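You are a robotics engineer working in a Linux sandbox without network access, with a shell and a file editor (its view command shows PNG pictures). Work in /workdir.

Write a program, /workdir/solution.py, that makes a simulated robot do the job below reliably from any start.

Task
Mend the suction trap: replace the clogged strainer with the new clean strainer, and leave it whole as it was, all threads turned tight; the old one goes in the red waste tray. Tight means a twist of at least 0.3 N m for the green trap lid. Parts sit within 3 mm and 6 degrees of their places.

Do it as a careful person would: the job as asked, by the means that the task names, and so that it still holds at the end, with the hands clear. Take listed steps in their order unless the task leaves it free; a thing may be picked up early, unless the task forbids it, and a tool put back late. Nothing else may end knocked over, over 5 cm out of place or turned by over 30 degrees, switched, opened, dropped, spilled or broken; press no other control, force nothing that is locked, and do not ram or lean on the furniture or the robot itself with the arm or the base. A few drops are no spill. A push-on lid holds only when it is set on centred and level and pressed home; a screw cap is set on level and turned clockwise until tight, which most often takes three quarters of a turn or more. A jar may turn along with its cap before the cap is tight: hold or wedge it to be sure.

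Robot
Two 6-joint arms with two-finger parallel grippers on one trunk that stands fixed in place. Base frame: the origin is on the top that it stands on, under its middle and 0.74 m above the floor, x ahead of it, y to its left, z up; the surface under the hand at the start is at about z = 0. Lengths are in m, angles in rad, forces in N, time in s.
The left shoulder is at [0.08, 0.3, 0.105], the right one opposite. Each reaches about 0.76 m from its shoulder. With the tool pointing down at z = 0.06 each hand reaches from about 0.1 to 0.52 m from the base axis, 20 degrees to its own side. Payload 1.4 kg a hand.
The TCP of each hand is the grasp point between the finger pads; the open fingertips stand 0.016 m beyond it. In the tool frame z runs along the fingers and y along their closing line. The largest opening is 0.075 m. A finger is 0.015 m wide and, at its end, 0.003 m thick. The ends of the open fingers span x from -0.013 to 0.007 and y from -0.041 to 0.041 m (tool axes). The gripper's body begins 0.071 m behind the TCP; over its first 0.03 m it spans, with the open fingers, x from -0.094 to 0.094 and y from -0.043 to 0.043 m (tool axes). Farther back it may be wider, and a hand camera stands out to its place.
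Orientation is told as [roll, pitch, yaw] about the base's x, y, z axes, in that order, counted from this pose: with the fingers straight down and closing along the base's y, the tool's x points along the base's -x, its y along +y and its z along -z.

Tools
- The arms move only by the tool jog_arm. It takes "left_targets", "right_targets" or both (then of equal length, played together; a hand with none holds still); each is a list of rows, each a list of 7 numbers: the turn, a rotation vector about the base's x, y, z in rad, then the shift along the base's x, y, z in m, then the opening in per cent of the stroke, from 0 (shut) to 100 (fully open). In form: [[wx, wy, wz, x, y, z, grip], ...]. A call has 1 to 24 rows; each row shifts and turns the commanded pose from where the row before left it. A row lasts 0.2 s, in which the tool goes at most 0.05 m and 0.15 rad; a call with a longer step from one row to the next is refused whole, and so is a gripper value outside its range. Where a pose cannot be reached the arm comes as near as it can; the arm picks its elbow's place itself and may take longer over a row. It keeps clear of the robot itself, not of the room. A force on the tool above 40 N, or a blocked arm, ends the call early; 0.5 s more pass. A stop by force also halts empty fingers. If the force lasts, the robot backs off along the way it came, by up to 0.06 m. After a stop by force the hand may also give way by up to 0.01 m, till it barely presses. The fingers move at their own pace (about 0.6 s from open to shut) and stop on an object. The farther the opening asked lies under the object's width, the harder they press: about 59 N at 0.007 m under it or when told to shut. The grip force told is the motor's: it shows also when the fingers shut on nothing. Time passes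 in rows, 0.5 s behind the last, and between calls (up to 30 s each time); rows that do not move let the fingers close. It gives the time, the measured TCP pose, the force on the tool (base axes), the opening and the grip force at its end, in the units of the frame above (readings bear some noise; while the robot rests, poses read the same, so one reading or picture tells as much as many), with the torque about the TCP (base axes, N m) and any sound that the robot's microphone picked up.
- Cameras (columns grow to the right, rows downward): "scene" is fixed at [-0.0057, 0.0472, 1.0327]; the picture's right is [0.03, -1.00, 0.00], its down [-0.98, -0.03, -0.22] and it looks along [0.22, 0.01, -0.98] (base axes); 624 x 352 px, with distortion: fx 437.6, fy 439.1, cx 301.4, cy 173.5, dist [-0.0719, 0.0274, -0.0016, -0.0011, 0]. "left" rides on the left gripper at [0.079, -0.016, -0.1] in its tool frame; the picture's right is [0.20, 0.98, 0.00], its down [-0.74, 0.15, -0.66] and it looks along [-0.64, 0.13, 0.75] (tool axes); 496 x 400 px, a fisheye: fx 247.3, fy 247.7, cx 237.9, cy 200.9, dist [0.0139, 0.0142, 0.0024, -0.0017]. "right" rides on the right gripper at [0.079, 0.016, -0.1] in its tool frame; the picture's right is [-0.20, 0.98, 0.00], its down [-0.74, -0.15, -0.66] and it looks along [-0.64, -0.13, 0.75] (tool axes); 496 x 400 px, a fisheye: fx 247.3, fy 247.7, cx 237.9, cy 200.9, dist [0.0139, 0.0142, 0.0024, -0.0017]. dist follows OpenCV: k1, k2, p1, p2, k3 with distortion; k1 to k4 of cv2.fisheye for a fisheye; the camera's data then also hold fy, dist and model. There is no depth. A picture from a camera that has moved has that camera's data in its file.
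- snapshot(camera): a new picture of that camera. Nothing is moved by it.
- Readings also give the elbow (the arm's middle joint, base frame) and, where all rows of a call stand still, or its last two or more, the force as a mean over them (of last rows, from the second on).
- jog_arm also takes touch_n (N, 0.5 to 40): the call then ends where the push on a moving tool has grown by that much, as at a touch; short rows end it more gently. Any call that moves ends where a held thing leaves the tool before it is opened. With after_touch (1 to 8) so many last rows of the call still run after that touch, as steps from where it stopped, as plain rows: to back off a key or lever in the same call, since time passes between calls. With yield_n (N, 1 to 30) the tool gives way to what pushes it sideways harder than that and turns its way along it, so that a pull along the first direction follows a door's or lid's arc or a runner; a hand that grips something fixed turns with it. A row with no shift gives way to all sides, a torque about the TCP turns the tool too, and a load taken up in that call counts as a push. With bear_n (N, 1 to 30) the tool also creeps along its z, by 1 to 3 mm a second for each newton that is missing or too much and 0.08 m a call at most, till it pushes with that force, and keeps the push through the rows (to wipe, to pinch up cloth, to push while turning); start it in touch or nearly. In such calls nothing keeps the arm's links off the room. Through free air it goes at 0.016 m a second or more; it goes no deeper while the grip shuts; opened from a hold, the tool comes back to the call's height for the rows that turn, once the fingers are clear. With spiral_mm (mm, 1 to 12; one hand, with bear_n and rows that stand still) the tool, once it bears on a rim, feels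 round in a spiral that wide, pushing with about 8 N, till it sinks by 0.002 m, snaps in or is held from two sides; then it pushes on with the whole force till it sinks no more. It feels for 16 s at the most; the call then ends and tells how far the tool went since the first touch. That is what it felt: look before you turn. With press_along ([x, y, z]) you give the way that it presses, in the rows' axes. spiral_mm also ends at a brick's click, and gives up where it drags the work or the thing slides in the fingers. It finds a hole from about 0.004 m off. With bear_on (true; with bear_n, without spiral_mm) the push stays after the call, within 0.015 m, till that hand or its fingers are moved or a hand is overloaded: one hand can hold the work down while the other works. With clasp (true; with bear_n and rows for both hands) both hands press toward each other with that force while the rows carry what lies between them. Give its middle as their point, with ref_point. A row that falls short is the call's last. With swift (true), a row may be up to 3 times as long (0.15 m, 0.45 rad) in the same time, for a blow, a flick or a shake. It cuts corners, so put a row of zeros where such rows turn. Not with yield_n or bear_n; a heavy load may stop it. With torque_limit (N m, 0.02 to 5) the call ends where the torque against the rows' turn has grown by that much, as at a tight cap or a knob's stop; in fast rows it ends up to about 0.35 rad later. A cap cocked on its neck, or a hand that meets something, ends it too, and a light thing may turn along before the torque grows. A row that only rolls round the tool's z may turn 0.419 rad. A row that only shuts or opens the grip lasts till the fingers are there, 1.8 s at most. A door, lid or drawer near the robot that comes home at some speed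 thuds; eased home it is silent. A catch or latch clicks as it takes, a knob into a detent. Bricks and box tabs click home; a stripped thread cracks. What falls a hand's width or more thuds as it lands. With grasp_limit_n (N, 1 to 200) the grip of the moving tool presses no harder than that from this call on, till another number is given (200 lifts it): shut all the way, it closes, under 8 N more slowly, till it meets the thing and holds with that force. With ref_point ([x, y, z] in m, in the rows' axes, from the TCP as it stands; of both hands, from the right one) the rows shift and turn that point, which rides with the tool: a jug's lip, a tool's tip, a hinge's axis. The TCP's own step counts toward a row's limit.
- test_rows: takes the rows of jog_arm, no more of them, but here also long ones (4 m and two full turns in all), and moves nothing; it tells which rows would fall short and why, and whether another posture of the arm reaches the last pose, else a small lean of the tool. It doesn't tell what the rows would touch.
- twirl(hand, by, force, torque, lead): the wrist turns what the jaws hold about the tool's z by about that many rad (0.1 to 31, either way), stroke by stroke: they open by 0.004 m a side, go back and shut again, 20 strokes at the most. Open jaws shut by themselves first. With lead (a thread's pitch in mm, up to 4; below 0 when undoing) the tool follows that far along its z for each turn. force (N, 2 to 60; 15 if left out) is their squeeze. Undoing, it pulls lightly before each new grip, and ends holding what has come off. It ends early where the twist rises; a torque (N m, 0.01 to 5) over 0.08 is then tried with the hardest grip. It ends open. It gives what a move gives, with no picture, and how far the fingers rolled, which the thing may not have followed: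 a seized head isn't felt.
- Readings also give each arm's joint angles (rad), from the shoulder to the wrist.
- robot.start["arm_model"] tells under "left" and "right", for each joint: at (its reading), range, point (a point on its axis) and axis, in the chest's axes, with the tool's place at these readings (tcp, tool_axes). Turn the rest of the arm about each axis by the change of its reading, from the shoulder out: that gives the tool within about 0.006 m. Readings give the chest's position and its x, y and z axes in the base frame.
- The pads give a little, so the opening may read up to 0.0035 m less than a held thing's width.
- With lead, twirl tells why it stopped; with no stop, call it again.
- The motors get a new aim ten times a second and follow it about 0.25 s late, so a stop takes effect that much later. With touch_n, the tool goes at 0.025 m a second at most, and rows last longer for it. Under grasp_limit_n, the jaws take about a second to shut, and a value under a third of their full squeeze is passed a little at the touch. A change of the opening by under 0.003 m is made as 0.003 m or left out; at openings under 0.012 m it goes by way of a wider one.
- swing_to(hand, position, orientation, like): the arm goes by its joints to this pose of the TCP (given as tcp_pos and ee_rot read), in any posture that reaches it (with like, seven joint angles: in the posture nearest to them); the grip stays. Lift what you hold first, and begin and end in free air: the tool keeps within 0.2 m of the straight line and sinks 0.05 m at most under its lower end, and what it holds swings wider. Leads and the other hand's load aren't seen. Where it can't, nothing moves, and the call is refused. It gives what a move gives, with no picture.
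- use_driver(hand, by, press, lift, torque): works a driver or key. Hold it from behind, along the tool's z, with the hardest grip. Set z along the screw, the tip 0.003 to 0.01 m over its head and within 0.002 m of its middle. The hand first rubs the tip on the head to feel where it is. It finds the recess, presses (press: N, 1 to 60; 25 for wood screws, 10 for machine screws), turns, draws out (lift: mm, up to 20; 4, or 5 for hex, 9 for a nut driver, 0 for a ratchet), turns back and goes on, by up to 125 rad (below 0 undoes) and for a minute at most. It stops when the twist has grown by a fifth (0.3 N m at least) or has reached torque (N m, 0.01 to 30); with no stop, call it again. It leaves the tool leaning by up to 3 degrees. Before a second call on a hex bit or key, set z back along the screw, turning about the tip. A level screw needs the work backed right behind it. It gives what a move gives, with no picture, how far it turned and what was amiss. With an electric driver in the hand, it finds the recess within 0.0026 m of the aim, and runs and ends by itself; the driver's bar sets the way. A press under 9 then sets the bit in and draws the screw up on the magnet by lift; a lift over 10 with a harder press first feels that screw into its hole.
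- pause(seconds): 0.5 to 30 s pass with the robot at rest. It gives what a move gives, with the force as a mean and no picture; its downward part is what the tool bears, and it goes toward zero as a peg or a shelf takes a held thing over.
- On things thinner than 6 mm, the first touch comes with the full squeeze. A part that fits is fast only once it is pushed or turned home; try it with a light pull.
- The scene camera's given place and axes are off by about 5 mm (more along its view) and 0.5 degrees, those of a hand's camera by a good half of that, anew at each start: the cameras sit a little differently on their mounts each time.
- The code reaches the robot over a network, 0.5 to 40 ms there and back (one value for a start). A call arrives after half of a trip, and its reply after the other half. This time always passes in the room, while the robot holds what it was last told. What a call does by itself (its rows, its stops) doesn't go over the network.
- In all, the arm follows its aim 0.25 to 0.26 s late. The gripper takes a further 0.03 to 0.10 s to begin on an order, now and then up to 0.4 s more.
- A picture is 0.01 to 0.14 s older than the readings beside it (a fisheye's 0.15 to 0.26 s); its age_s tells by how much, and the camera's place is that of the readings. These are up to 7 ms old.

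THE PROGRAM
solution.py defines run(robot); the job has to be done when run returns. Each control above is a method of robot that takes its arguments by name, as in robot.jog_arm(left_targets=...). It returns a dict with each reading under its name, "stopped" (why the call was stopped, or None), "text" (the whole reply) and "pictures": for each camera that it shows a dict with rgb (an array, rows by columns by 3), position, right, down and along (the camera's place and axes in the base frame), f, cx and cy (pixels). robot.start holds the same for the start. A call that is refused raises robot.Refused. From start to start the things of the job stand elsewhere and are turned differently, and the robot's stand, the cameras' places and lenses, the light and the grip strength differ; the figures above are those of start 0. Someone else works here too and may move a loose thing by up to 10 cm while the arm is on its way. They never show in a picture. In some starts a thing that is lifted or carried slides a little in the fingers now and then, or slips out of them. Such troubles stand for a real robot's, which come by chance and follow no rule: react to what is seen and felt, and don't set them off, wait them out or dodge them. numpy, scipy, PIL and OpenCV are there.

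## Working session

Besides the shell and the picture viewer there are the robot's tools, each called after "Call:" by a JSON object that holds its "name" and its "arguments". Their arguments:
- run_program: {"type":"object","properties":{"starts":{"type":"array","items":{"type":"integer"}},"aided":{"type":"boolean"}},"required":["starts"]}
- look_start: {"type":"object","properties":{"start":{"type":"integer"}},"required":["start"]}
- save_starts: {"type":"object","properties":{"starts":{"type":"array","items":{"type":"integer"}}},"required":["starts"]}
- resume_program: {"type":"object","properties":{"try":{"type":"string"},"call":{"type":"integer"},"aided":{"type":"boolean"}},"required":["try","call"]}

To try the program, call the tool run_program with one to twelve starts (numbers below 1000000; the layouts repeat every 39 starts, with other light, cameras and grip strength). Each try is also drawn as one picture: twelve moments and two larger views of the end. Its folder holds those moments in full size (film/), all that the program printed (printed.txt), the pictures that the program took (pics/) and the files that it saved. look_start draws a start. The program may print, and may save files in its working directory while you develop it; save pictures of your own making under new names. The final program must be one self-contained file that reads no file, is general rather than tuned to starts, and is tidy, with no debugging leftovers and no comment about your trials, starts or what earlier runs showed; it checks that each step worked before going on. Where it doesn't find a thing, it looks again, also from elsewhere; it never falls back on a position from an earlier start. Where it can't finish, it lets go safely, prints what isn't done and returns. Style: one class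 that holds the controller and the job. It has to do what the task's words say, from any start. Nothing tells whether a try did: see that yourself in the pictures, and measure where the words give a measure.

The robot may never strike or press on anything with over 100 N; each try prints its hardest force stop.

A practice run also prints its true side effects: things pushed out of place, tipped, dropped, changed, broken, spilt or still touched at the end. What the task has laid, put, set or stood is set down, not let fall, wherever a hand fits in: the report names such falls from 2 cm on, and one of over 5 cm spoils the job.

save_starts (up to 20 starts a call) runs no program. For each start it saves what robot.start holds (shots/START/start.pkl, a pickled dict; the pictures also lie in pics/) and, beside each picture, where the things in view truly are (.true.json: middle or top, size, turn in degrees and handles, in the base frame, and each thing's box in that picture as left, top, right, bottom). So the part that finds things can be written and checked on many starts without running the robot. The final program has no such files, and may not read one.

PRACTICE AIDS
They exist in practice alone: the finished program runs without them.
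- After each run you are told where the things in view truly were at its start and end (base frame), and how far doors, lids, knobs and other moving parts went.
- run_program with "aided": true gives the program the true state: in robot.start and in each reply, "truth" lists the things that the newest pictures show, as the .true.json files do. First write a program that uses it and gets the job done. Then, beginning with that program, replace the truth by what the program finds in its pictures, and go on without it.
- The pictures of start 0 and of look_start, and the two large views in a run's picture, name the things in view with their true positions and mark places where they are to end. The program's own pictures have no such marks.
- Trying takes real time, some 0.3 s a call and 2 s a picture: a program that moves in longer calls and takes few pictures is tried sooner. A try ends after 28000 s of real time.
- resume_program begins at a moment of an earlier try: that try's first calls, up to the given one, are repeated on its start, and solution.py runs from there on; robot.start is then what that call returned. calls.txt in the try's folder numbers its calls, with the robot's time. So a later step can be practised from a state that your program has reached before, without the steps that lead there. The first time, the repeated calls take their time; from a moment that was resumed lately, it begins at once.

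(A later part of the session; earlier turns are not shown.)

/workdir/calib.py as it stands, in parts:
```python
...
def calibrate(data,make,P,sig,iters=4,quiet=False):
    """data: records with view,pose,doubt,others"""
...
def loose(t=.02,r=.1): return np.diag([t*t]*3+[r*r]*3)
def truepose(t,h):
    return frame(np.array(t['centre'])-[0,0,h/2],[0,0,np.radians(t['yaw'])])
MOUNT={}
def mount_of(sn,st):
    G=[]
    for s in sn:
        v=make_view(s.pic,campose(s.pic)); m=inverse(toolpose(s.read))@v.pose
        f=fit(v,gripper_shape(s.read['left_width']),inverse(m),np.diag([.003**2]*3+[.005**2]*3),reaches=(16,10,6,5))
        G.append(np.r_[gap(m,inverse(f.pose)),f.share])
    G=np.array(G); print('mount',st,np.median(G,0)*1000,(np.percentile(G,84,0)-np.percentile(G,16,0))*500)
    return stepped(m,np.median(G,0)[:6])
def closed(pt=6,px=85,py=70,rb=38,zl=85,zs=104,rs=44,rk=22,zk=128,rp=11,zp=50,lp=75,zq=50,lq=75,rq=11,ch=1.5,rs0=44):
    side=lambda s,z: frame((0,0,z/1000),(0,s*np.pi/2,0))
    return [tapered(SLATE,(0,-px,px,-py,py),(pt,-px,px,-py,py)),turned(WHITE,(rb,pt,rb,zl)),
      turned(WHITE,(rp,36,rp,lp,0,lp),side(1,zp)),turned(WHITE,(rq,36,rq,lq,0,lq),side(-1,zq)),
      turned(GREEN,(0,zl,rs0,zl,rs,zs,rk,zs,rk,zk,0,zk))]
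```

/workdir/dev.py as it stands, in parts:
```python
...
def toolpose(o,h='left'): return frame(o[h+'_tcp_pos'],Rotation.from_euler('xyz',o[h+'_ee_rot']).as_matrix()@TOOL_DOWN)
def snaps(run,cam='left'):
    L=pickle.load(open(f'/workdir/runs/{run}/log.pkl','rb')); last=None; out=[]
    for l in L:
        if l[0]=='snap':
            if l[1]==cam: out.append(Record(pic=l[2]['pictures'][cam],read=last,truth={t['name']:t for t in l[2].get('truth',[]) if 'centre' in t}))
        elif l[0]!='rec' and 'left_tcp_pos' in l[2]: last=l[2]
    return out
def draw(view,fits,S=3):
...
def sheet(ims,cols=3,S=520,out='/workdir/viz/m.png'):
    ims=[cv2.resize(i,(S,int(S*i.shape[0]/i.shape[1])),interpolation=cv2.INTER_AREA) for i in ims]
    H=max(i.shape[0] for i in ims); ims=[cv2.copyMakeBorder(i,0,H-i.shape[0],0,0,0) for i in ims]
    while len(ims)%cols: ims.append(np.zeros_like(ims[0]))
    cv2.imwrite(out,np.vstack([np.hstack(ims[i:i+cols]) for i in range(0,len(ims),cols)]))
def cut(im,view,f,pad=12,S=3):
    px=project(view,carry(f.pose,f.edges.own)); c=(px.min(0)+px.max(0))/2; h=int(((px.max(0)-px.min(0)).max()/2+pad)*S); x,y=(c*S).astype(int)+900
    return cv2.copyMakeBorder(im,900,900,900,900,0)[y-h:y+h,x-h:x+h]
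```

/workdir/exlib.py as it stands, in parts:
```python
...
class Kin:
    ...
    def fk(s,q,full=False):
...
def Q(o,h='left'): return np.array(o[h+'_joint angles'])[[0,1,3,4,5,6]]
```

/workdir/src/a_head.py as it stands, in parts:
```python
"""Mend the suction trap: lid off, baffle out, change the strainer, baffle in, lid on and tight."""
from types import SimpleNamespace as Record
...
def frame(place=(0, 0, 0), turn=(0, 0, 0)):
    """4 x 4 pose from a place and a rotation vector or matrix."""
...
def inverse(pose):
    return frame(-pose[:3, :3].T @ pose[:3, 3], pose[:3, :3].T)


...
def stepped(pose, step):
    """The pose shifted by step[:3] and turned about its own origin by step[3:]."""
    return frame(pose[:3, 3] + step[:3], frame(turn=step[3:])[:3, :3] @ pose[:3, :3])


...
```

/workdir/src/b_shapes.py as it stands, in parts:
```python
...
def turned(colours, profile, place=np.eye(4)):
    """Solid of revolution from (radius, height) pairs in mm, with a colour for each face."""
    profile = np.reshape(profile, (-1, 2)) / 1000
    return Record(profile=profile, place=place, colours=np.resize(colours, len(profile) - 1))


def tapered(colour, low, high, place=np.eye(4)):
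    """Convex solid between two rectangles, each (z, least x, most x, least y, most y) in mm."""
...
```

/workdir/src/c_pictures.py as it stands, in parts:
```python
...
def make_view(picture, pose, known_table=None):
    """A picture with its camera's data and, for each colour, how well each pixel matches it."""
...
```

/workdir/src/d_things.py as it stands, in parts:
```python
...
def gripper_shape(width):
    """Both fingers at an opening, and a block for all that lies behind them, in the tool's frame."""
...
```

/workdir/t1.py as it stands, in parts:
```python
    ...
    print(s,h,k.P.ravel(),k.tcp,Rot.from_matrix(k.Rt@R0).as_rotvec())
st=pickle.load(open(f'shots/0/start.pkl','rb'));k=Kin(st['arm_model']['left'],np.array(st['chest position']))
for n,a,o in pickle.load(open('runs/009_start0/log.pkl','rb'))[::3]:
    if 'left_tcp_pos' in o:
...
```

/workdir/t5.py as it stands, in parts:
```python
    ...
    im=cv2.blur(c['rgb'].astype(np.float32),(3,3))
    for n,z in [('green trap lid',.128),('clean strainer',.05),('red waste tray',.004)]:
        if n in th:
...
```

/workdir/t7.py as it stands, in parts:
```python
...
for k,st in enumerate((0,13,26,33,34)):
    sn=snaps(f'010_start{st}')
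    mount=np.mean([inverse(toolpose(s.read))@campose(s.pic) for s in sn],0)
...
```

View /workdir/viz/m.png

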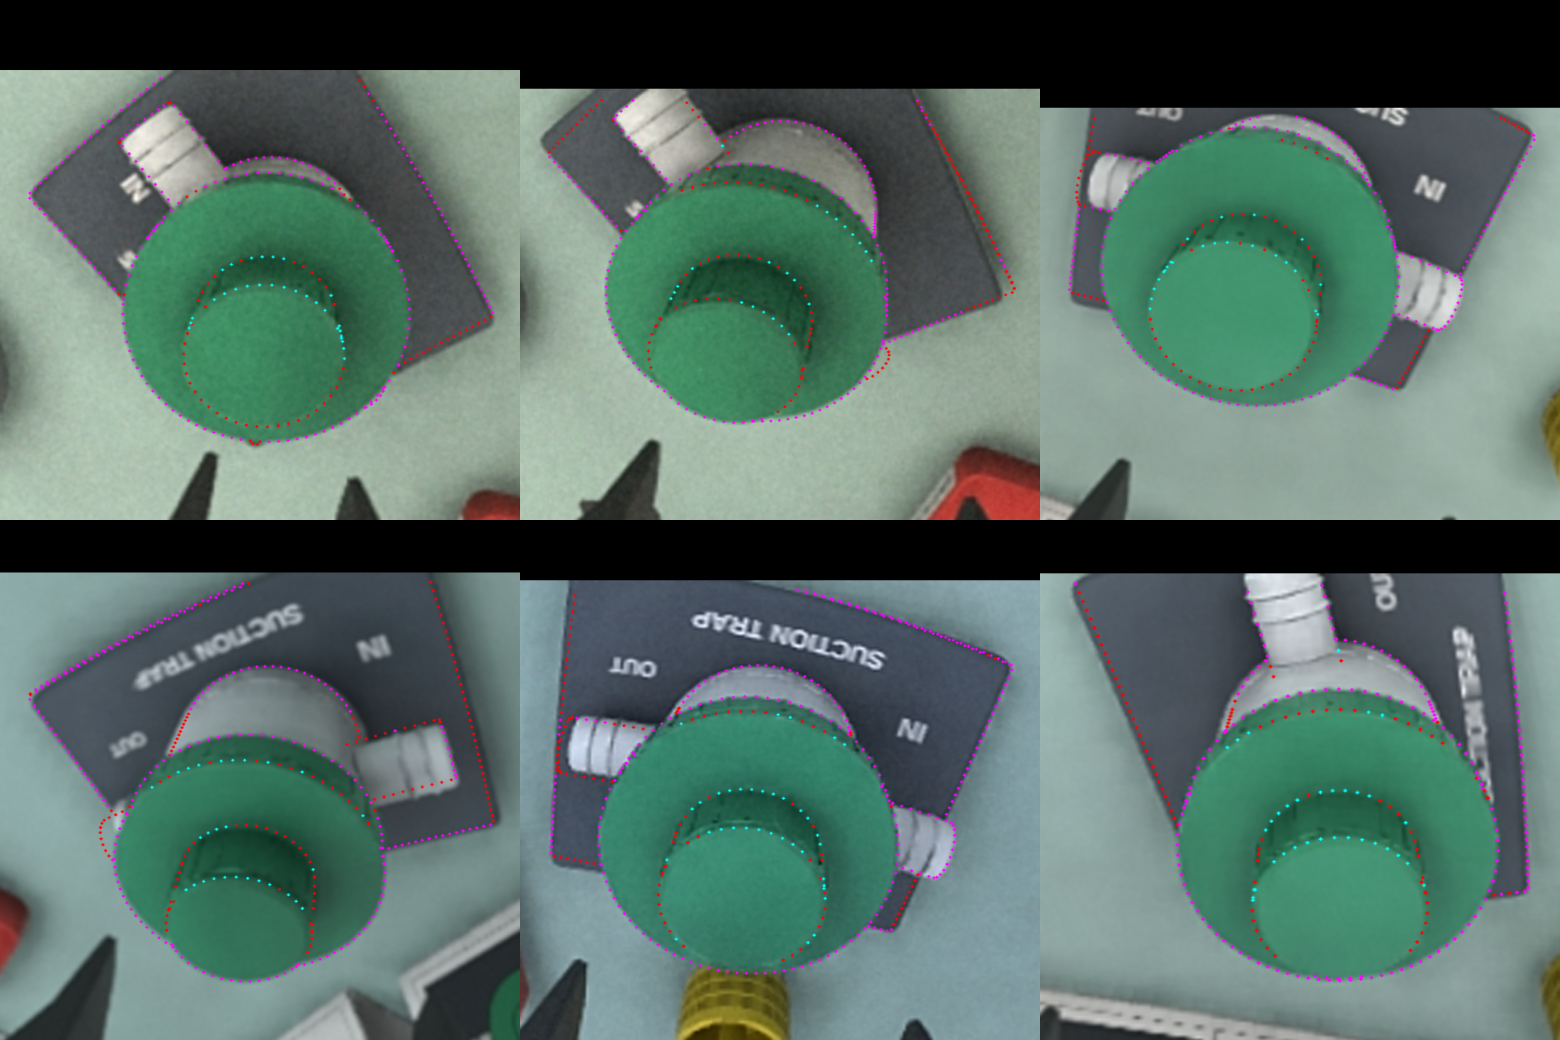

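```bash
cd /workdir && cat > t8.py <<'E'
from calib import *
data=[]; MOUNT=pickle.load(open('mount.pkl','rb'))
for st in (0,13,26,33,34):
    sn=snaps(f'010_start{st}'); m=MOUNT[st]
    for s in sn[::2]:
        if 'suction trap' not in s.truth: continue
        v=make_view(s.pic,toolpose(s.read)@m)
        data.append(Record(view=v,pose=inverse(v.pose)@truepose(s.truth['suction trap'],.098),doubt=loose(),others=[(gripper_shape(s.read['left_width']),inverse(m))]))
P=dict(pt=12,px=85,py=70,rb=39,zl=85,zs=102,rs=44,rk=21.7,zk=128,rp=11,zp=35,lp=71,zq=62,lq=71,rq=11,rs0=44)
t=time.time()
P=calibrate(data,closed,P,dict(pt=3,px=1,py=1,rb=2,zl=1,zs=3,rs=.05,rs0=1,rk=1,zk=.05,rp=3,zp=10,lp=5,zq=10,lq=5,rq=3),8)
print(time.time()-t,np.round([d.fit.share for d in data],2))
sheet([cut(draw(d.view,[d.fit]),d.view,d.fit) for d in data[1::9][:6]],S=440)
E
time python3 t8.py | tail -5
```

```text
5 55 [0.9331 0.226 ] {'pt': 18.06, 'px': 84.63, 'py': 69.39, 'rb': 39.52, 'zl': 86.43, 'zs': 103.43, 'rs': 44.05, 'rs0': 43.92, 'rk': 21.88, 'zk': 127.97, 'rp': 11.04, 'zp': 34.43, 'lp': 70.8, 'zq': 62.48, 'lq': 70.54, 'rq': 11.12}
6 55 [0.9333 0.2272] {'pt': 18.24, 'px': 84.59, 'py': 69.34, 'rb': 39.55, 'zl': 86.42, 'zs': 103.46, 'rs': 44.05, 'rs0': 43.91, 'rk': 21.89, 'zk': 127.97, 'rp': 11.04, 'zp': 34.45, 'lp': 70.8, 'zq': 62.49, 'lq': 70.5, 'rq': 11.12}
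7 55 [0.933  0.2271] {'pt': 18.35, 'px': 84.55, 'py': 69.31, 'rb': 39.59, 'zl': 86.43, 'zs': 103.48, 'rs': 44.05, 'rs0': 43.91, 'rk': 21.9, 'zk': 127.97, 'rp': 11.04, 'zp': 34.46, 'lp': 70.79, 'zq': 62.49, 'lq': 70.48, 'rq': 11.13}
30.28541350364685 [0.97 0.95 0.88 0.79 0.98 0.98 0.99 0.94 0.76 0.72 0.81 0.94 0.98 0.96 0.99 0.97 0.99 0.91 0.93 0.97 0.95 0.93 0.87 0.96 0.97 0.88 0.98 0.97 0.87 0.96 0.97
 0.83 0.98 0.98 0.92 0.96 0.97 0.99 0.97 0.93 0.95 0.93 0.97 0.93 0.92 0.99 0.98 0.92 0.97 0.98 0.95 0.95 0.8  0.92 0.9 ]
real	0m32.006s
user	0m31.669s
sys	0m0.552s
```

View /workdir/viz/m.png

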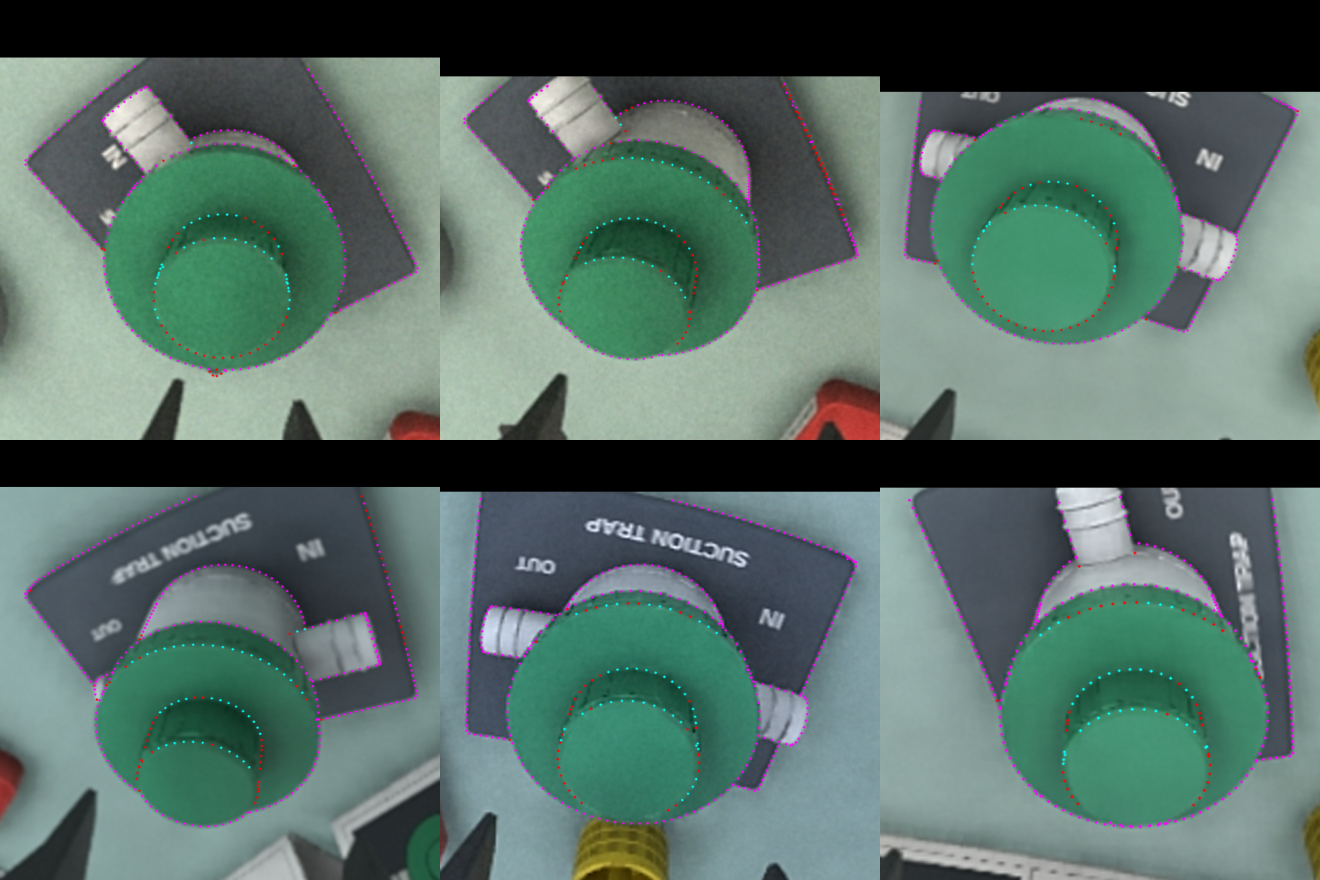

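```bash
cd /workdir && sed -i 's/def closed(pt=6,/def closed(pb=0,qx=85,qy=70,pt=6,/; s/tapered(SLATE,(0,-px,px,-py,py)/tapered(SLATE,(pb,-qx,qx,-qy,qy)/' calib.py && cat > t8.py <<'E'
from calib import *
data=[]; MOUNT=pickle.load(open('mount.pkl','rb'))
for st in (0,13,26,33,34):
    sn=snaps(f'010_start{st}'); m=MOUNT[st]
    for s in sn:
        if 'suction trap' not in s.truth: continue
        v=make_view(s.pic,toolpose(s.read)@m); tp=truepose(s.truth['suction trap'],.098)
        data.append(Record(view=v,pose=inverse(v.pose)@tp,doubt=loose(),others=[(gripper_shape(s.read['left_width']),inverse(m))],st=st,read=s.read,tp=tp))
P=dict(pb=6,qx=85,qy=70,pt=18,px=84.6,py=69.4,rb=39.6,zl=86.4,zs=103.4,rs=44,rk=21.9,zk=128,rp=11,zp=34.5,lp=70.8,zq=62.5,lq=70.5,rq=11,rs0=44)
t=time.time()
P=calibrate(data,closed,P,dict(pb=5,pt=3,px=1,py=1,rb=2,zl=1,zs=3,rs=.02,rs0=1,rk=1,zk=.02,rp=3,zp=10,lp=5,zq=10,lq=5,rq=3),7)
print(time.time()-t,np.sort(np.round([d.fit.share for d in data],2))[:20])
pickle.dump([dict(st=d.st,read={k:v for k,v in d.read.items() if k.startswith('left')},true=d.tp@inverse(d.fit.pose)@inverse(MOUNT[d.st]),cam=inverse(d.fit.pose),share=d.fit.share,doubt=d.fit.doubt,rel=d.fit.pose,tp=d.tp) for d in data],open('kin_obs.pkl','wb'))
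E
time python3 t8.py | tail -3
cat > t9.py <<'E'
from dev import *
O=pickle.load(open('kin_obs.pkl','rb'))
for st in (0,26,33):
    print(st)
    for o in [o for o in O if o['st']==st][:14]:
        T=toolpose(o['read']); g=gap(T,o['true']); print(np.round(np.array(o['read']['left_joint angles'])[[0,1,3,4,5,6]],2),'| world',(g[:3]*1000).round(1),np.degrees(g[3:]).round(1),'| tool',np.degrees(g[3:]@T[:3,:3]).round(1),round(o['share'],2))
print(np.degrees(np.sqrt(np.median([np.diag(o['doubt']) for o in O],0)))[3:])
E
python3 t9.py
```

```text
5 110 [0.9352 0.1929] {'pb': 7.7, 'pt': 17.88, 'px': 84.78, 'py': 69.7, 'rb': 39.63, 'zl': 86.78, 'zs': 103.71, 'rs': 44.03, 'rs0': 44.0, 'rk': 21.97, 'zk': 128.0, 'rp': 11.01, 'zp': 34.85, 'lp': 70.8, 'zq': 62.75, 'lq': 70.45, 'rq': 11.1}
6 110 [0.9342 0.1912] {'pb': 7.76, 'pt': 17.8, 'px': 84.81, 'py': 69.73, 'rb': 39.64, 'zl': 86.78, 'zs': 103.7, 'rs': 44.03, 'rs0': 44.0, 'rk': 21.96, 'zk': 128.0, 'rp': 11.01, 'zp': 34.85, 'lp': 70.8, 'zq': 62.74, 'lq': 70.44, 'rq': 11.1}
57.12451481819153 [0.7  0.74 0.78 0.79 0.8  0.8  0.8  0.8  0.81 0.82 0.83 0.83 0.84 0.85 0.88 0.88 0.88 0.89 0.89 0.89]
0
[ 0.96 -0.02  1.66  1.43  1.68  1.04] | world [ 3.1  7.  -1.6] [1.7 0.7 1.1] | tool [-1.9  0.6 -0.9] 0.97
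[0.98 0.11 1.48 1.44 1.66 0.66] | world [ 4.   7.4 -1.3] [1.9 0.6 1.2] | tool [-1.8  1.2 -1. ] 0.95
[ 1.17  0.17  1.39  1.48  1.51 -0.66] | world [ 6.4  8.4 -1.7] [2.2 0.6 1.1] | tool [ 1.   2.  -1.2] 0.95
[1.15 0.08 1.48 1.47 1.97 1.29] | world [ 3.8  6.9 -3.2] [1.9 0.4 1. ] | tool [-2.2  0.  -0.1] 0.97
[ 0.96 -0.07  1.69  1.27  1.22 -0.95] | world [ 3.1  7.9 -3.2] [2.2 1.1 0.9] | tool [ 1.3  1.6 -1.5] 0.88
[1.11 0.09 1.43 1.42 1.74 0.74] | world [ 4.2  7.7 -2.8] [1.8 0.7 1. ] | tool [-1.7  1.3 -0.6] 0.99
[ 0.97 -0.1   1.63  1.31  1.33 -0.69] | world [ 3.2  7.4 -3.4] [2.1 1.2 0.5] | tool [ 1.1  1.9 -1. ] 0.8
[ 1.02 -0.03  1.53  1.42  1.28 -0.92] | world [ 4.7  8.6 -3. ] [2.2 0.9 1.1] | tool [ 1.2  1.7 -1.6] 0.79
[0.96 0.08 1.54 1.44 1.61 0.65] | world [ 2.2  6.3 -1.2] [1.7 0.8 0.8] | tool [-1.4  1.2 -0.7] 0.98
[1.2  0.04 1.52 1.34 1.8  0.66] | world [ 4.8  8.7 -4.1] [2.1 0.7 0.8] | tool [-1.7  1.6 -0.2] 0.99
[ 1.23 -0.01  1.55  1.34  1.9   0.89] | world [ 5.   8.2 -4.2] [1.9 0.6 0.6] | tool [-1.7  1.1  0.1] 0.99
[ 1.16 -0.02  1.48  1.41  1.55 -0.11] | world [ 3.6  8.1 -3.2] [2.1 0.5 0.8] | tool [-0.3  2.2 -0.7] 0.89
[ 1.23 -0.08  1.53  1.46  1.89  0.96] | world [ 4.5  8.  -3.8] [1.9 0.4 0.7] | tool [-1.9  0.9  0.1] 0.98
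[ 1.04  0.01  1.48  1.38  1.32 -0.75] | world [ 3.3  7.7 -3.4] [2.2 1.  0.5] | tool [ 1.2  1.9 -1. ] 0.8
26
[ 0.56  0.48  1.    1.39  1.23 -0.91] | world [-1.3 13.1 -1.9] [1.9 3.8 2.4] | tool [ 2.4  2.1 -3.7] 0.83
[0.62 0.38 1.13 1.3  1.57 0.  ] | world [-1.1 11.8 -3. ] [1.8 3.4 2.1] | tool [-0.2  3.8 -2.2] 0.96
[0.69 0.6  0.86 1.45 1.88 0.93] | world [ 1.1 11.6 -2.8] [2.1 2.7 2.2] | tool [-3.4  2.  -1. ] 0.97
[ 0.7   0.56  0.95  1.48  1.48 -0.54] | world [ 0.8 13.7 -0.3] [2.6 3.3 2.4] | tool [ 1.8  3.6 -2.8] 0.97
[0.68 0.44 1.06 1.4  1.73 0.59] | world [-1.3  9.2 -2.2] [2.2 3.1 2.1] | tool [-2.5  3.2 -1.4] 0.97
[0.61 0.52 0.92 1.48 1.72 0.64] | world [-1.5  9.1 -0.8] [1.9 2.9 1.9] | tool [-2.4  2.8 -1.3] 0.98
[ 0.6   0.31  1.24  1.29  1.37 -0.54] | world [-2.6 10.9 -3.2] [1.8 3.7 1.8] | tool [ 1.9  3.1 -2.7] 0.88
[0.6  0.42 1.09 1.45 1.77 0.85] | world [-0.4 10.  -0.2] [1.8 3.  2.1] | tool [-3.   2.4 -1.4] 0.98
[0.66 0.47 0.89 1.42 1.69 0.29] | world [-0.3 11.8 -2.5] [2.  3.3 2.3] | tool [-1.5  3.8 -1.8] 0.98
[0.69 0.49 0.99 1.41 1.74 0.65] | world [ 0.3 11.5 -1.8] [2.2 2.9 2.3] | tool [-2.7  2.9 -1.6] 0.96
[0.72 0.51 0.94 1.44 1.63 0.21] | world [ 0.6 12.7 -1.1] [2.5 3.1 2.4] | tool [-1.3  3.9 -2.1] 0.97
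[ 0.61  0.37  1.22  1.17  1.46 -0.27] | world [-2.2 10.6 -4.5] [1.9 3.7 1.7] | tool [ 0.9  3.8 -2.3] 0.95
[ 0.58  0.39  1.13  1.3   1.36 -0.59] | world [-2.4 10.5 -2.2] [1.9 3.7 1.7] | tool [ 2.   3.1 -2.6] 0.88
[0.67 0.52 0.91 1.48 1.64 0.33] | world [ 0.2 11.6 -0.4] [2.1 3.2 2.2] | tool [-1.5  3.6 -2. ] 0.99
33
[ 0.93 -0.16  1.77  1.44  1.68  1.02] | world [-4.  -8.6  0.8] [-0.6 -2.8 -2. ] | tool [ 1.1 -2.7  2. ] 0.98
[ 0.96 -0.03  1.63  1.44  1.66  0.65] | world [-2.7 -8.5  0.1] [-0.4 -3.1 -2. ] | tool [-0.3 -3.1  2. ] 0.97
[ 1.17  0.03  1.55  1.46  1.51 -0.65] | world [ -3.5 -12.7  -0.4] [-1.3 -2.9 -1.9] | tool [-2.9 -0.6  2.3] 0.9
[ 1.15 -0.06  1.62  1.46  1.98  1.31] | world [ -6.7 -10.1   0.5] [-0.  -2.4 -2. ] | tool [ 1.2 -2.4  1.7] 0.98
[ 0.92 -0.2   1.81  1.3   1.22 -0.98] | world [ -2.4 -10.5   1.8] [-1.3 -3.7 -1.8] | tool [-2.8  0.1  3.2] 0.95
[ 1.12 -0.05  1.58  1.41  1.74  0.74] | world [ -4.8 -10.3   0.3] [-0.4 -2.7 -1.8] | tool [-0.1 -2.6  1.9] 0.99
[ 0.95 -0.24  1.74  1.34  1.33 -0.7 ] | world [ -3.8 -11.1   2.5] [-1.1 -3.7 -1.8] | tool [-2.9 -0.7  3.1] 0.97
[ 1.   -0.16  1.66  1.44  1.28 -0.94] | world [ -2.2 -11.1   1.6] [-1.6 -3.4 -1.6] | tool [-3.  -0.2  2.8] 0.96
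[ 0.93 -0.06  1.67  1.44  1.61  0.63] | world [-4.4 -9.5  0.5] [-0.6 -2.8 -2.4] | tool [ 0.  -2.8  2.5] 0.99
[ 1.22 -0.1   1.65  1.35  1.8   0.68] | world [ -5.9 -10.7  -0.1] [-0.1 -2.9 -1.9] | tool [-0.7 -2.6  2.2] 0.98
[ 1.25 -0.14  1.66  1.36  1.91  0.92] | world [ -6.9 -11.4   0.8] [-0.  -2.6 -1.6] | tool [ 0.1 -2.5  1.8] 0.97
[ 1.16 -0.15  1.6   1.43  1.55 -0.1 ] | world [ -5.7 -12.1   1.1] [-1.1 -3.2 -2.2] | tool [-2.  -2.   2.8] 0.95
[ 0.92 -0.18  1.67  1.42  1.34 -0.78] | world [ -2.6 -10.9   2.2] [-0.9 -3.6 -2. ] | tool [-2.9 -0.4  3.1] 0.92
[ 1.   -0.12  1.76  1.42  1.61  0.77] | world [-3.8 -9.3  0. ] [-0.8 -2.7 -2. ] | tool [ 0.3 -2.7  2.1] 0.95
[0.1665 0.1683 0.1212]
real	1m0.065s
user	0m59.298s
sys	0m0.966s
```

```bash
cd /workdir && cat > t10.py <<'E'
from dev import *
from exlib import Kin,Q
from scipy.optimize import least_squares
O=pickle.load(open('kin_obs.pkl','rb')); MOUNT=pickle.load(open('mount.pkl','rb'))
for st in (0,13,26,33,34):
    L=pickle.load(open(f'runs/010_start{st}/log.pkl','rb')); s0=L[-1][1]; rec=L[-1][2]
    K=Kin(s0['arm_model']['left'],np.array(s0['chest position']))
    os_=[o for o in O if o['st']==st and o['share']>.75]; m=MOUNT[st]
    for o in os_:
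        o['q']=Q(o['read']); r=[r for r in rec if r[0]=='pause' and np.allclose(r[2],o['q'],atol=1e-4)][-1]; o['e']=r[1]-r[2]
        o['T']=toolpose(o['read']); p,R,J=K.fk(o['q'],True); o['J']=J; o['fkerr']=gap(frame(p,R),o['T'])
    def model(x,o,mode):
        d=x[:6].copy()
        if mode>=2: d+=x[15:21]*np.sign(o['e']-np.mean([u['e'] for u in os_],0))
        T=stepped(o['T'],o['J']@d)
        if mode>=1: T=T@frame(x[9:12],x[12:15])
        return T
    def res(x,mode,raw=False):
        out=[]
        for o in os_:
            tp=stepped(o['tp'],np.r_[x[6:8],0,0,0,x[8]]); rel=inverse(model(x,o,mode)@m)@tp; g=gap(rel,o['rel'])
            Rc=(o['T']@m)[:3,:3]
            out.append(np.r_[Rc@g[:3]*1000,np.degrees(Rc@g[3:])] if raw else g/([.0007]*3+[.004]*3))
        if raw: return np.array(out)
        return np.r_[np.concatenate(out),x/([.05]*6+[.0005,.0005,.01]+[.001]*3+[.005]*3+[.02]*6)]
    print(st,len(os_),'fk err',np.abs([o['fkerr'] for o in os_]).max(0)*1000)
    for mode in (0,1,2):
        r=least_squares(res,np.zeros(21),args=(mode,),x_scale=.001); x=r.x
        print('  ',mode,'deg',np.degrees(x[:6]).round(2),'trap',(x[6:9]*1000).round(1),'mount',(x[9:15]*1000).round(1) if mode==1 else np.degrees(x[15:]).round(2),'res',res(x,mode,True).std(0).round(2))
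E
python3 t10.py
```

```text
0 20 fk err [0.7449 0.4152 0.5865 2.5628 1.9607 1.8488]
   0 deg [-1.42  0.58 -0.13  1.67  0.22  0.68] trap [-0.5  0.6 21.3] mount [0. 0. 0. 0. 0. 0.] res [0.95 1.07 0.76 0.19 0.12 0.21]
   1 deg [-1.5   0.62  0.05  1.48  0.19  0.58] trap [-0.6  0.7 21.1] mount [ 0.5 -0.4 -1.1 -0.3 -0.9 -0.2] res [0.83 1.03 0.68 0.2  0.12 0.21]
   2 deg [-1.4   0.77 -0.14  1.62  0.24  0.94] trap [-0.5  0.5 26.1] mount [-0.15 -0.07 -0.   -0.01 -0.16 -0.03] res [0.56 0.81 0.61 0.18 0.09 0.18]
13 22 fk err [0.6074 0.5135 0.6974 2.2389 3.6372 2.1956]
   0 deg [-1.67 -0.74  0.06 -0.37 -1.74  2.9 ] trap [ 0.4 -0.1 19.2] mount [0. 0. 0. 0. 0. 0.] res [0.43 0.81 0.52 0.17 0.1  0.2 ]
   1 deg [-1.71 -0.57  0.01 -0.35 -1.75  2.73] trap [ 0.3 -0.1 16.8] mount [ 0.4 -0.2 -0.5  1.1 -3.  -0.2] res [0.43 0.8  0.47 0.14 0.09 0.21]
   2 deg [-1.73 -0.48 -0.13 -0.22 -1.76  2.65] trap [ 0.5 -0.  15.5] mount [-0.11  0.03 -0.02 -0.03 -0.14 -0.08] res [0.31 0.48 0.41 0.11 0.09 0.14]
26 22 fk err [0.5165 0.4768 0.6633 1.7433 1.9441 2.2443]
   0 deg [-1.29  1.17 -1.58  4.1   0.07  1.6 ] trap [-2.4  1.8 12.1] mount [0. 0. 0. 0. 0. 0.] res [1.25 1.43 1.14 0.18 0.17 0.2 ]
   1 deg [-1.29  1.   -0.88  3.36  0.04  1.59] trap [-2.   1.4 12.3] mount [-0.3  0.1 -1.9 -1.4  4.8 -0.1] res [1.11 1.32 0.94 0.25 0.18 0.2 ]
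   2 deg [-1.3   1.27 -1.17  3.53 -0.04  1.74] trap [-1.5  1.  15.6] mount [-0.21 -0.12 -0.03 -0.02 -0.04 -0.03] res [0.48 0.59 0.75 0.23 0.19 0.13]
33 22 fk err [0.442  0.3807 0.5574 2.5485 2.5626 3.0096]
   0 deg [ 2.93 -0.36  0.16 -2.11  1.44 -2.29] trap [  0.8  -0.1 -50.3] mount [0. 0. 0. 0. 0. 0.] res [1.29 1.19 1.01 0.35 0.16 0.18]
   1 deg [ 2.71 -0.26  0.28 -2.19  1.25 -1.92] trap [  0.6  -0.  -40.7] mount [ 0.3 -0.6 -1.1 -7.3 -3.3  1.5] res [1.1  0.98 1.03 0.37 0.15 0.18]
   2 deg [ 2.84 -0.1   0.07 -2.03  1.29 -1.66] trap [  0.7  -0.4 -37.3] mount [-0.16 -0.15 -0.02 -0.01 -0.19 -0.02] res [0.87 0.74 0.91 0.32 0.14 0.1 ]
34 22 fk err [0.4098 0.4377 0.3752 1.4491 1.8245 2.7843]
   0 deg [-0.44  0.05 -0.12  0.76 -0.58 -0.15] trap [-0.1  0.   0.2] mount [0. 0. 0. 0. 0. 0.] res [1.02 0.94 0.74 0.19 0.18 0.18]
   1 deg [-0.46  0.08 -0.07  0.69 -0.71  0.36] trap [-0.2  0.  10.6] mount [ 0.3  0.3 -0.4 -6.8 -1.  -0.5] res [0.72 0.73 0.72 0.2  0.15 0.18]
   2 deg [-0.33  0.2  -0.15  0.73 -0.62  0.37] trap [ 0.  -0.1  9.4] mount [-0.1  -0.11  0.   -0.02 -0.06  0.03] res [0.58 0.54 0.59 0.18 0.11 0.17]
```

```bash
cd /workdir && cat > t11.py <<'E'
from calib import *
from exlib import Kin,Q
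MOUNT=pickle.load(open('mount.pkl','rb')); m=MOUNT[0]
s0=pickle.load(open('shots/0/start.pkl','rb')); K=Kin(s0['arm_model']['left'],np.array(s0['chest position']))
sn=snaps('008_start0')+snaps('009_start0'); D=np.radians([-1.42,.58,-.13,1.67,.22,.68])
def trap(ro=39.6,rn=39,zn=84,ri=32.5,zr=98,rt=38,zf=35):
    side=lambda s,z: frame((0,0,z/1000),(0,s*np.pi/2,0))
    return [tapered(SLATE,(7.8,-85,85,-70,70),(17.8,-84.8,84.8,-69.7,69.7)),turned(WHITE,(ro,17.8,rn,zn,rt,zr,ri,zr,ri,zf,0,zf)),
      turned(WHITE,(11,36,11,70.7,0,70.7),side(1,34.8)),turned(WHITE,(11,36,11,70.7,0,70.7),side(-1,62.8))]
def baffle(r=30,t=3,rt=11,h=34,ri=8): return [turned(BLUE,(ri,0,r,0,r,t,rt,t,rt,h,ri,h,ri,0))]
def old(rb=28,rm=28,zm=46,r=30,zr=50,ri=27,zg=35,rs=6.6,h=79): return [turned([MUD,MUD,YELLOW,YELLOW,YELLOW,YELLOW,MUD,YELLOW,YELLOW],(0,0,rb,0,rm,zm,r,zm,r,zr,ri,zr,ri,zg,rs,zg,rs,h,0,h))]
def clean(rb=28,rm=28,zm=46,r=30,zr=50,ri=27,zg=3,rs=6.6,h=79): return [turned(YELLOW,(0,0,rb,0,rm,zm,r,zm,r,zr,ri,zr,ri,zg,rs,zg,rs,h,0,h))]
print([list(s.truth) for s in sn[-3:-2]])
names={'suction trap':(trap,.098),'clogged strainer':(old,.079),'clean strainer':(clean,.079)}
names[[n for s in sn for n in s.truth if n.startswith('blue') and 'mirror' not in n][0]]=(baffle,.034)
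for s in sn:
    if s.read is None: continue
    T=stepped(toolpose(s.read),K.fk(Q(s.read),True)[2]@D); s.view=make_view(s.pic,T@m)
    s.things={n:inverse(s.view.pose)@truepose(s.truth[n],h) for n,(f,h) in names.items() if n in s.truth}
def data_for(n):
    out=[]
    for s in sn:
        if s.read is None or n not in s.things or s.truth[n]['tilt']>15: continue
        if n=='clogged strainer' and 'clogged' in n and abs(s.truth[n]['centre'][2]-.0745)<.003 and any(k.startswith('blue') and abs(s.truth[k]['centre'][2]-.102)<.03 for k in s.things): continue
        if np.linalg.norm(s.things[n][:3,3])>.33: continue
        out.append(Record(view=s.view,pose=s.things[n],doubt=loose(.01,.04),others=[(gripper_shape(s.read['left_width']),inverse(m))]+[(names[k][0](),T) for k,T in s.things.items() if k!=n]))
    return out
ims=[]
for n,P,sig in (('suction trap',dict(ro=39.6,rn=39,zn=84,ri=32.5,zr=98,rt=38,zf=35),dict(ro=1,rn=1,ri=1,zr=1,rt=1,zf=2)),
    (list(names)[3],dict(r=30,t=3,rt=11,h=34,ri=8),dict(r=.05,t=1,rt=1,h=1,ri=1)),
    ('clogged strainer',dict(rb=28,rm=28,zm=46,r=30,zr=50,ri=27,zg=35,rs=6.6,h=79),dict(rb=2,rm=1,zm=2,r=.05,zr=1,ri=1,zg=4,rs=1,h=.5))):
    d=data_for(n); calibrate(d,names[n][0],P,sig,5); print(n,np.round([x.fit.share for x in d],2))
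    d=sorted([x for x in d if x.fit.edges is not None],key=lambda x:-x.fit.count); ims+=[cut(draw(x.view,[x.fit]),x.view,x.fit) for x in (d[0],d[2],d[5],d[-2])]
sheet(ims,4,390)
E
python3 t11.py | grep -v '^[0-3] '
```

```text
[['suction trap', 'clean strainer', 'blue baffle', 'green trap lid', 'clogged strainer', 'yellow probe', 'green plugger', 'blue mirror', 'instrument rest', 'black spatula', 'red waste tray', 'purple burnisher', 'red scaler', 'leaflet', 'large cassette lid']]
4 29 [0.8416 0.3014] {'ro': 39.94, 'rn': 39.86, 'ri': 31.54, 'zr': 98.18, 'rt': 37.29, 'zf': 35.82}
suction trap [0.98 0.99 0.68 0.71 0.71 0.78 0.95 0.98 0.94 0.94 0.95 0.9  0.93 0.65 0.57 0.48 0.68 0.92 0.91 0.85 0.88 0.86 0.89 0.84 0.96 0.9  0.84 0.8  0.93]
4 10 [0.8806 0.365 ] {'r': 30.01, 't': 0.31, 'rt': 10.87, 'h': 32.02, 'ri': 7.3}
blue baffle [0.9  0.75 0.   0.   0.   0.   0.72 0.86 0.   0.94 0.81 0.91 0.99 0.97 0.98]
4 13 [0.7691 0.4105] {'rb': 29.49, 'rm': 27.92, 'zm': 46.93, 'r': 30.01, 'zr': 50.03, 'ri': 27.06, 'zg': 35.92, 'rs': 7.12, 'h': 78.65}
clogged strainer [0.   0.9  0.8  0.03 0.68 0.67 0.79 0.89 0.88 0.66 0.71 0.7  0.77 0.8  0.75]
```

View /workdir/viz/m.png

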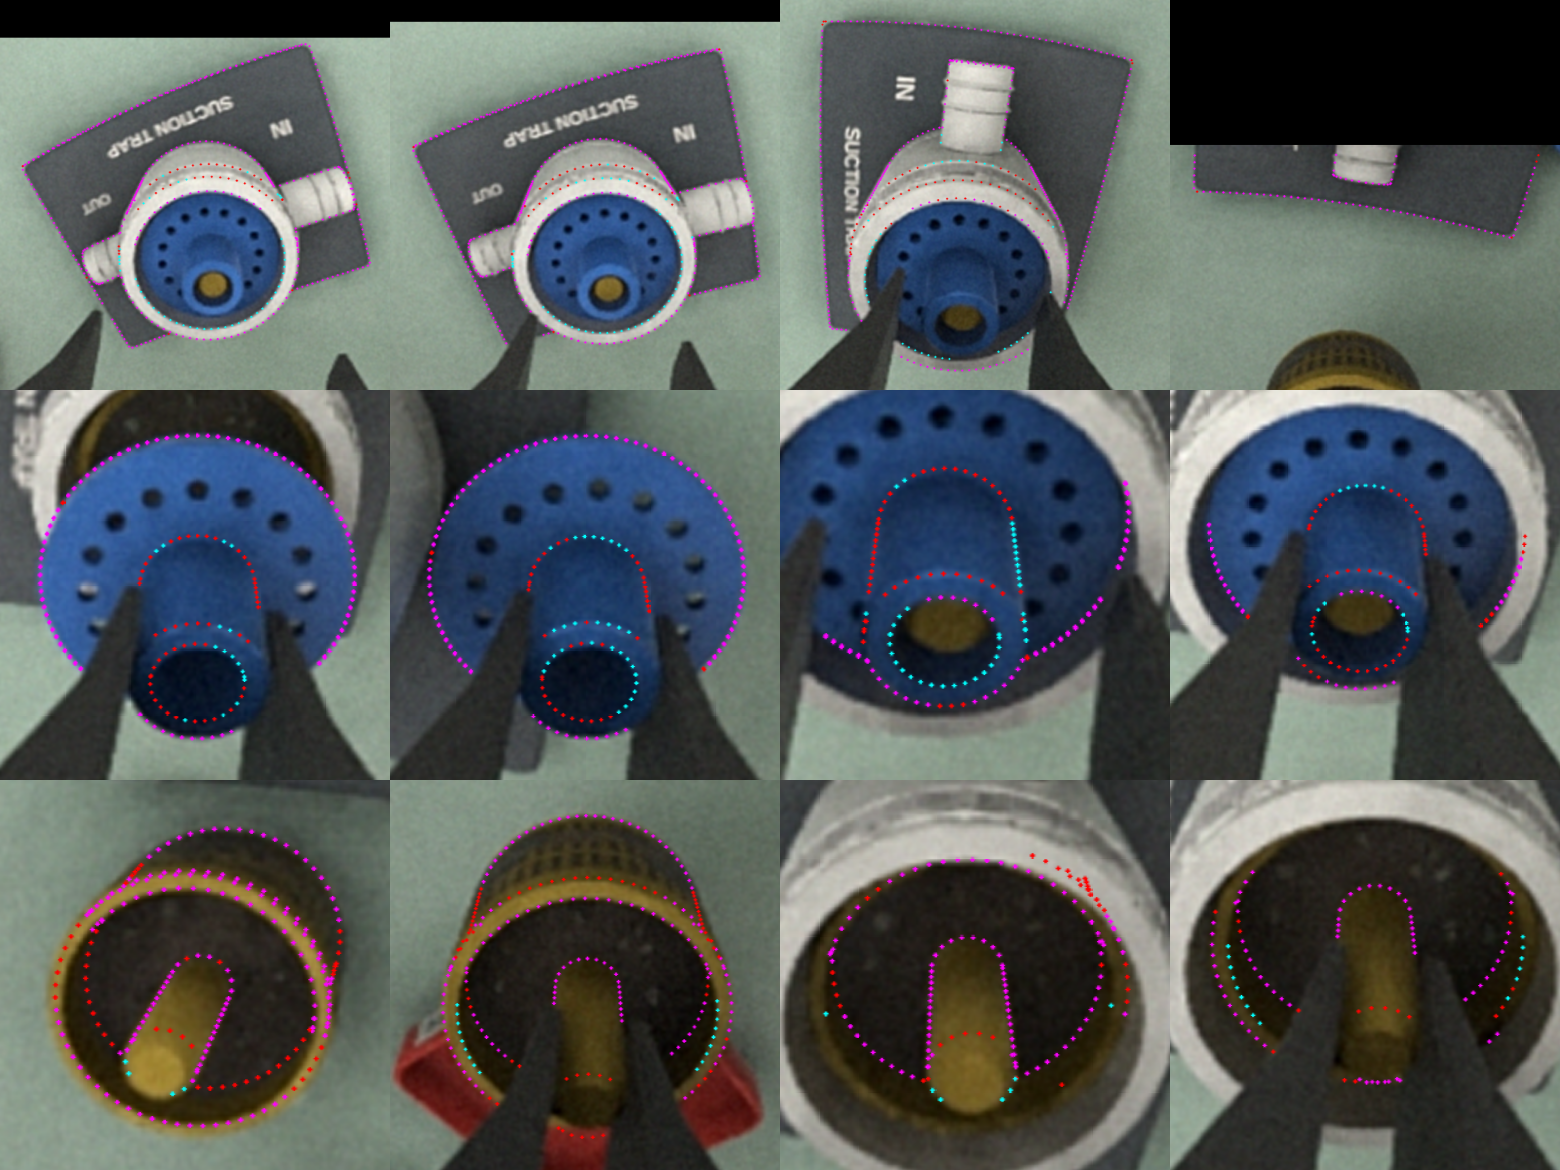

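```bash
cd /workdir && python3 - <<'E'
import pickle,numpy as np
np.set_printoptions(precision=0,suppress=True,linewidth=170,floatmode='fixed',formatter={'float':lambda v:'%4.0f'%v})
L=pickle.load(open('runs/010_start26/log.pkl','rb')); s0=L[-1][1]; rec=L[-1][2]
print({k:np.round(v,3).tolist() for k,v in s0['arm_model']['left'].items() if k in('range','axis','point','tcp')})
print(s0['text'][-600:])
r=rec[-45:]; q0=r[0][1]
for k,c,q,F,M in r[:30]: print((c-q0)*1000,(q-q0)*1000,(c-q)*1000,np.array(F))
print([l[2]['text'] for l in L if l[0]=='jog_arm'][3])
E
```

```text
{'range': [[-2.583, 3.019], [-1.536, 2.059], [0.0, 0.0], [0.035, 3.054], [-1.536, 1.536], [0.035, 3.107], [-2.059, 2.059]], 'point': [[0.06, 0.3, -0.041], [0.08, 0.3, 0.0], [0.08, 0.3, 0.0], [0.191, 0.298, 0.24], [0.443, 0.295, 0.246], [0.482, 0.295, 0.172], [0.442, 0.295, 0.137]], 'axis': [[0.0, 0.0, -1.0], [0.012, 1.0, 0.0], [0.0, 0.0, 0.0], [0.012, 1.0, 0.0], [0.012, 1.0, 0.0], [1.0, -0.012, -0.007], [0.007, 0.01, 1.0]], 'tcp': [0.398, 0.294, 0.006]}
orce: [0.7, 0.4, 0.3]
left_moment: [-0.02, 0.02, 0.02]
left_width: 0.0749
left_grasp_force: 0.1
left_joint angles: [0.012, 0.435, 0.0, 1.351, 1.363, 1.56, 0.012]
left_elbow: [0.191, 0.298, 0.3448]
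right_tcp_pos: [0.3973, -0.2939, 0.1248]
right_ee_rot: [0.012, 0.012, -0.003]
right_wrist_force: [-0.4, 0.9, 0.2]
right_moment: [-0.01, 0.05, -0.01]
right_width: 0.0749
right_grasp_force: 0.0
right_joint angles: [0.01, 0.442, 0.0, 1.286, 1.426, 1.559, 0.014]
right_elbow: [0.1929, -0.2992, 0.3439]
chest position: [-0.0001, 0.0001, 0.1052]
chest axes: [[1.0, 0.0, 0.0], [0.0, 1.0, 0.0], [0.0, 0.0, 1.0]]
[   0    0    0    0    0    0] [  13  -12   12    3   -7   -2] [ -13   12  -12   -3    7    2] [  -5    4   -4]
[   0    3  -12    9    0    0] [  13   -9   -4    3   -7   -2] [ -13   12   -8    7    7    2] [  -6    3   -5]
[   0    6  -24   19    0    0] [  11   -7  -14   10   -7   -2] [ -11   13  -10    9    7    2] [  -6    4   -4]
[   0    9  -37   28    0    0] [  11   -5  -23   19   -7   -1] [ -11   14  -14   10    7    1] [  -6    4   -5]
[   0   12  -50   38    0    0] [  11   -3  -35   28   -7   -1] [ -11   15  -14   10    7    1] [  -5    5   -5]
[   0    9  -37   28    0    0] [  11   -2  -37   30   -7   -1] [ -11   11    0   -1    7    1] [  -5    3   -4]
[   0    6  -24   19    0    0] [  11   -2  -37   30   -7   -1] [ -11    8   13  -11    7    1] [  -2    1    0]
[   0    3  -12    9    0    0] [  11   -2  -37   28   -7   -1] [ -11    5   25  -18    7    1] [   0   -0    2]
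[   0    0    0    0    0    0] [  11   -2  -34   21   -7   -1] [ -11    2   34  -21    7    1] [   1   -1    3]
[   0   -3   12   -9    0    0] [  11   -2  -16   10   -7   -1] [ -11   -0   28  -19    7    1] [   1   -1    2]
[   0   -5   24  -18    0    0] [  11   -2   -4    2   -7   -1] [ -11   -3   28  -20    7    1] [   2   -3    3]
[   0   -8   35  -27    0    0] [  11   -2    8   -9   -7   -1] [ -11   -5   27  -18    7    1] [   2   -2    3]
[   0  -10   47  -36    0    0] [  11   -2   21  -18   -7   -1] [ -11   -8   26  -18    7    1] [   2   -2    4]
[   0   -1   35  -33    0    0] [  11   -2   22  -21   -7   -1] [ -11    1   13  -12    7    1] [  -1    0   -1]
[   1    7   23  -30    0    1] [  11   -2   22  -21   -7   -1] [ -11   10    1   -9    7    2] [  -2    2   -2]
[   1   16   11  -27    0    1] [  11    4   21  -21   -7   -1] [ -10   13  -10   -5    7    2] [  -6    4   -4]
[   2   25   -1  -23    0    2] [  11   14    5  -23   -7   -1] [ -10   12   -6   -0    7    2] [  -5    4   -4]
[   2   34  -14  -20    0    2] [  11   21   -4  -23   -7   -1] [ -10   14   -9    3    8    3] [  -6    5   -4]
[   2   43  -26  -16    0    2] [  11   32  -20  -21   -7   -1] [  -9   12   -6    5    8    3] [  -7    5   -5]
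[   3   53  -39  -13    1    3] [  11   39  -32  -16   -7    1] [  -9   14   -7    4    8    2] [  -6    4   -4]
[   3   62  -52   -9    1    3] [  11   51  -48  -11   -7    1] [  -8   11   -4    3    8    2] [  -6    4   -5]
[   3   53  -39  -13    1    3] [  11   53  -51   -9   -7    1] [  -9   -0   12   -3    8    2] [  -3    2   -2]
[   2   43  -26  -16    0    2] [  11   53  -51   -7   -7    1] [  -9   -9   25   -9    8    1] [   2   -2    2]
[   2   34  -14  -20    0    2] [  11   51  -42   -7   -7    1] [ -10  -16   29  -13    8    1] [   5   -4    4]
[   2   25   -1  -23    0    2] [  11   51  -32   -7   -7    1] [ -10  -25   31  -16    7    0] [   5   -3    3]
[   1   16   11  -27    0    1] [  11   49  -20   -7   -7    1] [ -10  -32   31  -19    7   -0] [   5   -4    4]
[   1    7   23  -30    0    1] [  11   39   -4  -12   -7    1] [ -11  -31   27  -18    7   -0] [   5   -4    3]
[   0   -1   35  -33    0    0] [  11   32    1  -14   -7    1] [ -11  -33   34  -19    7   -1] [   5   -5    4]
[   0  -10   47  -36    0    0] [  11   21   14  -16   -7    1] [ -11  -31   33  -20    7   -1] [   5   -5    4]
[   6  -10   47  -35    1    6] [  13   19   17  -16   -7    3] [  -8  -29   30  -18    8    2] [   5   -4    4]
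clock: 16.8
left_tcp_pos: [0.4083, 0.0333, 0.1669]
left_ee_rot: [-0.016, -0.386, 0.244]
left_wrist_force: [-5.7, 6.1, -6.1]
left_moment: [-0.03, -0.02, -0.06]
left_width: 0.03
left_grasp_force: 0.1
left_joint angles: [0.689, 0.595, 0.0, 0.871, 1.428, 1.869, 0.894]
left_elbow: [0.189, 0.1931, 0.3241]
right_tcp_pos: [0.3973, -0.2938, 0.1248]
right_ee_rot: [0.012, 0.012, -0.003]
right_wrist_force: [-0.4, 0.3, -0.5]
right_moment: [0.03, -0.03, -0.03]
right_width: 0.0749
right_grasp_force: 0.0
right_joint angles: [0.01, 0.442, 0.0, 1.286, 1.426, 1.559, 0.014]
right_elbow: [0.1929, -0.2992, 0.3439]
left joints allow a turn about the tool's z of: [0.524, -1.047]
chest position: [-0.0001, 0.0001, 0.1052]
chest axes: [[1.0, 0.0, 0.0], [0.0, 1.0, 0.0], [0.0, 0.0, 1.0]]
```

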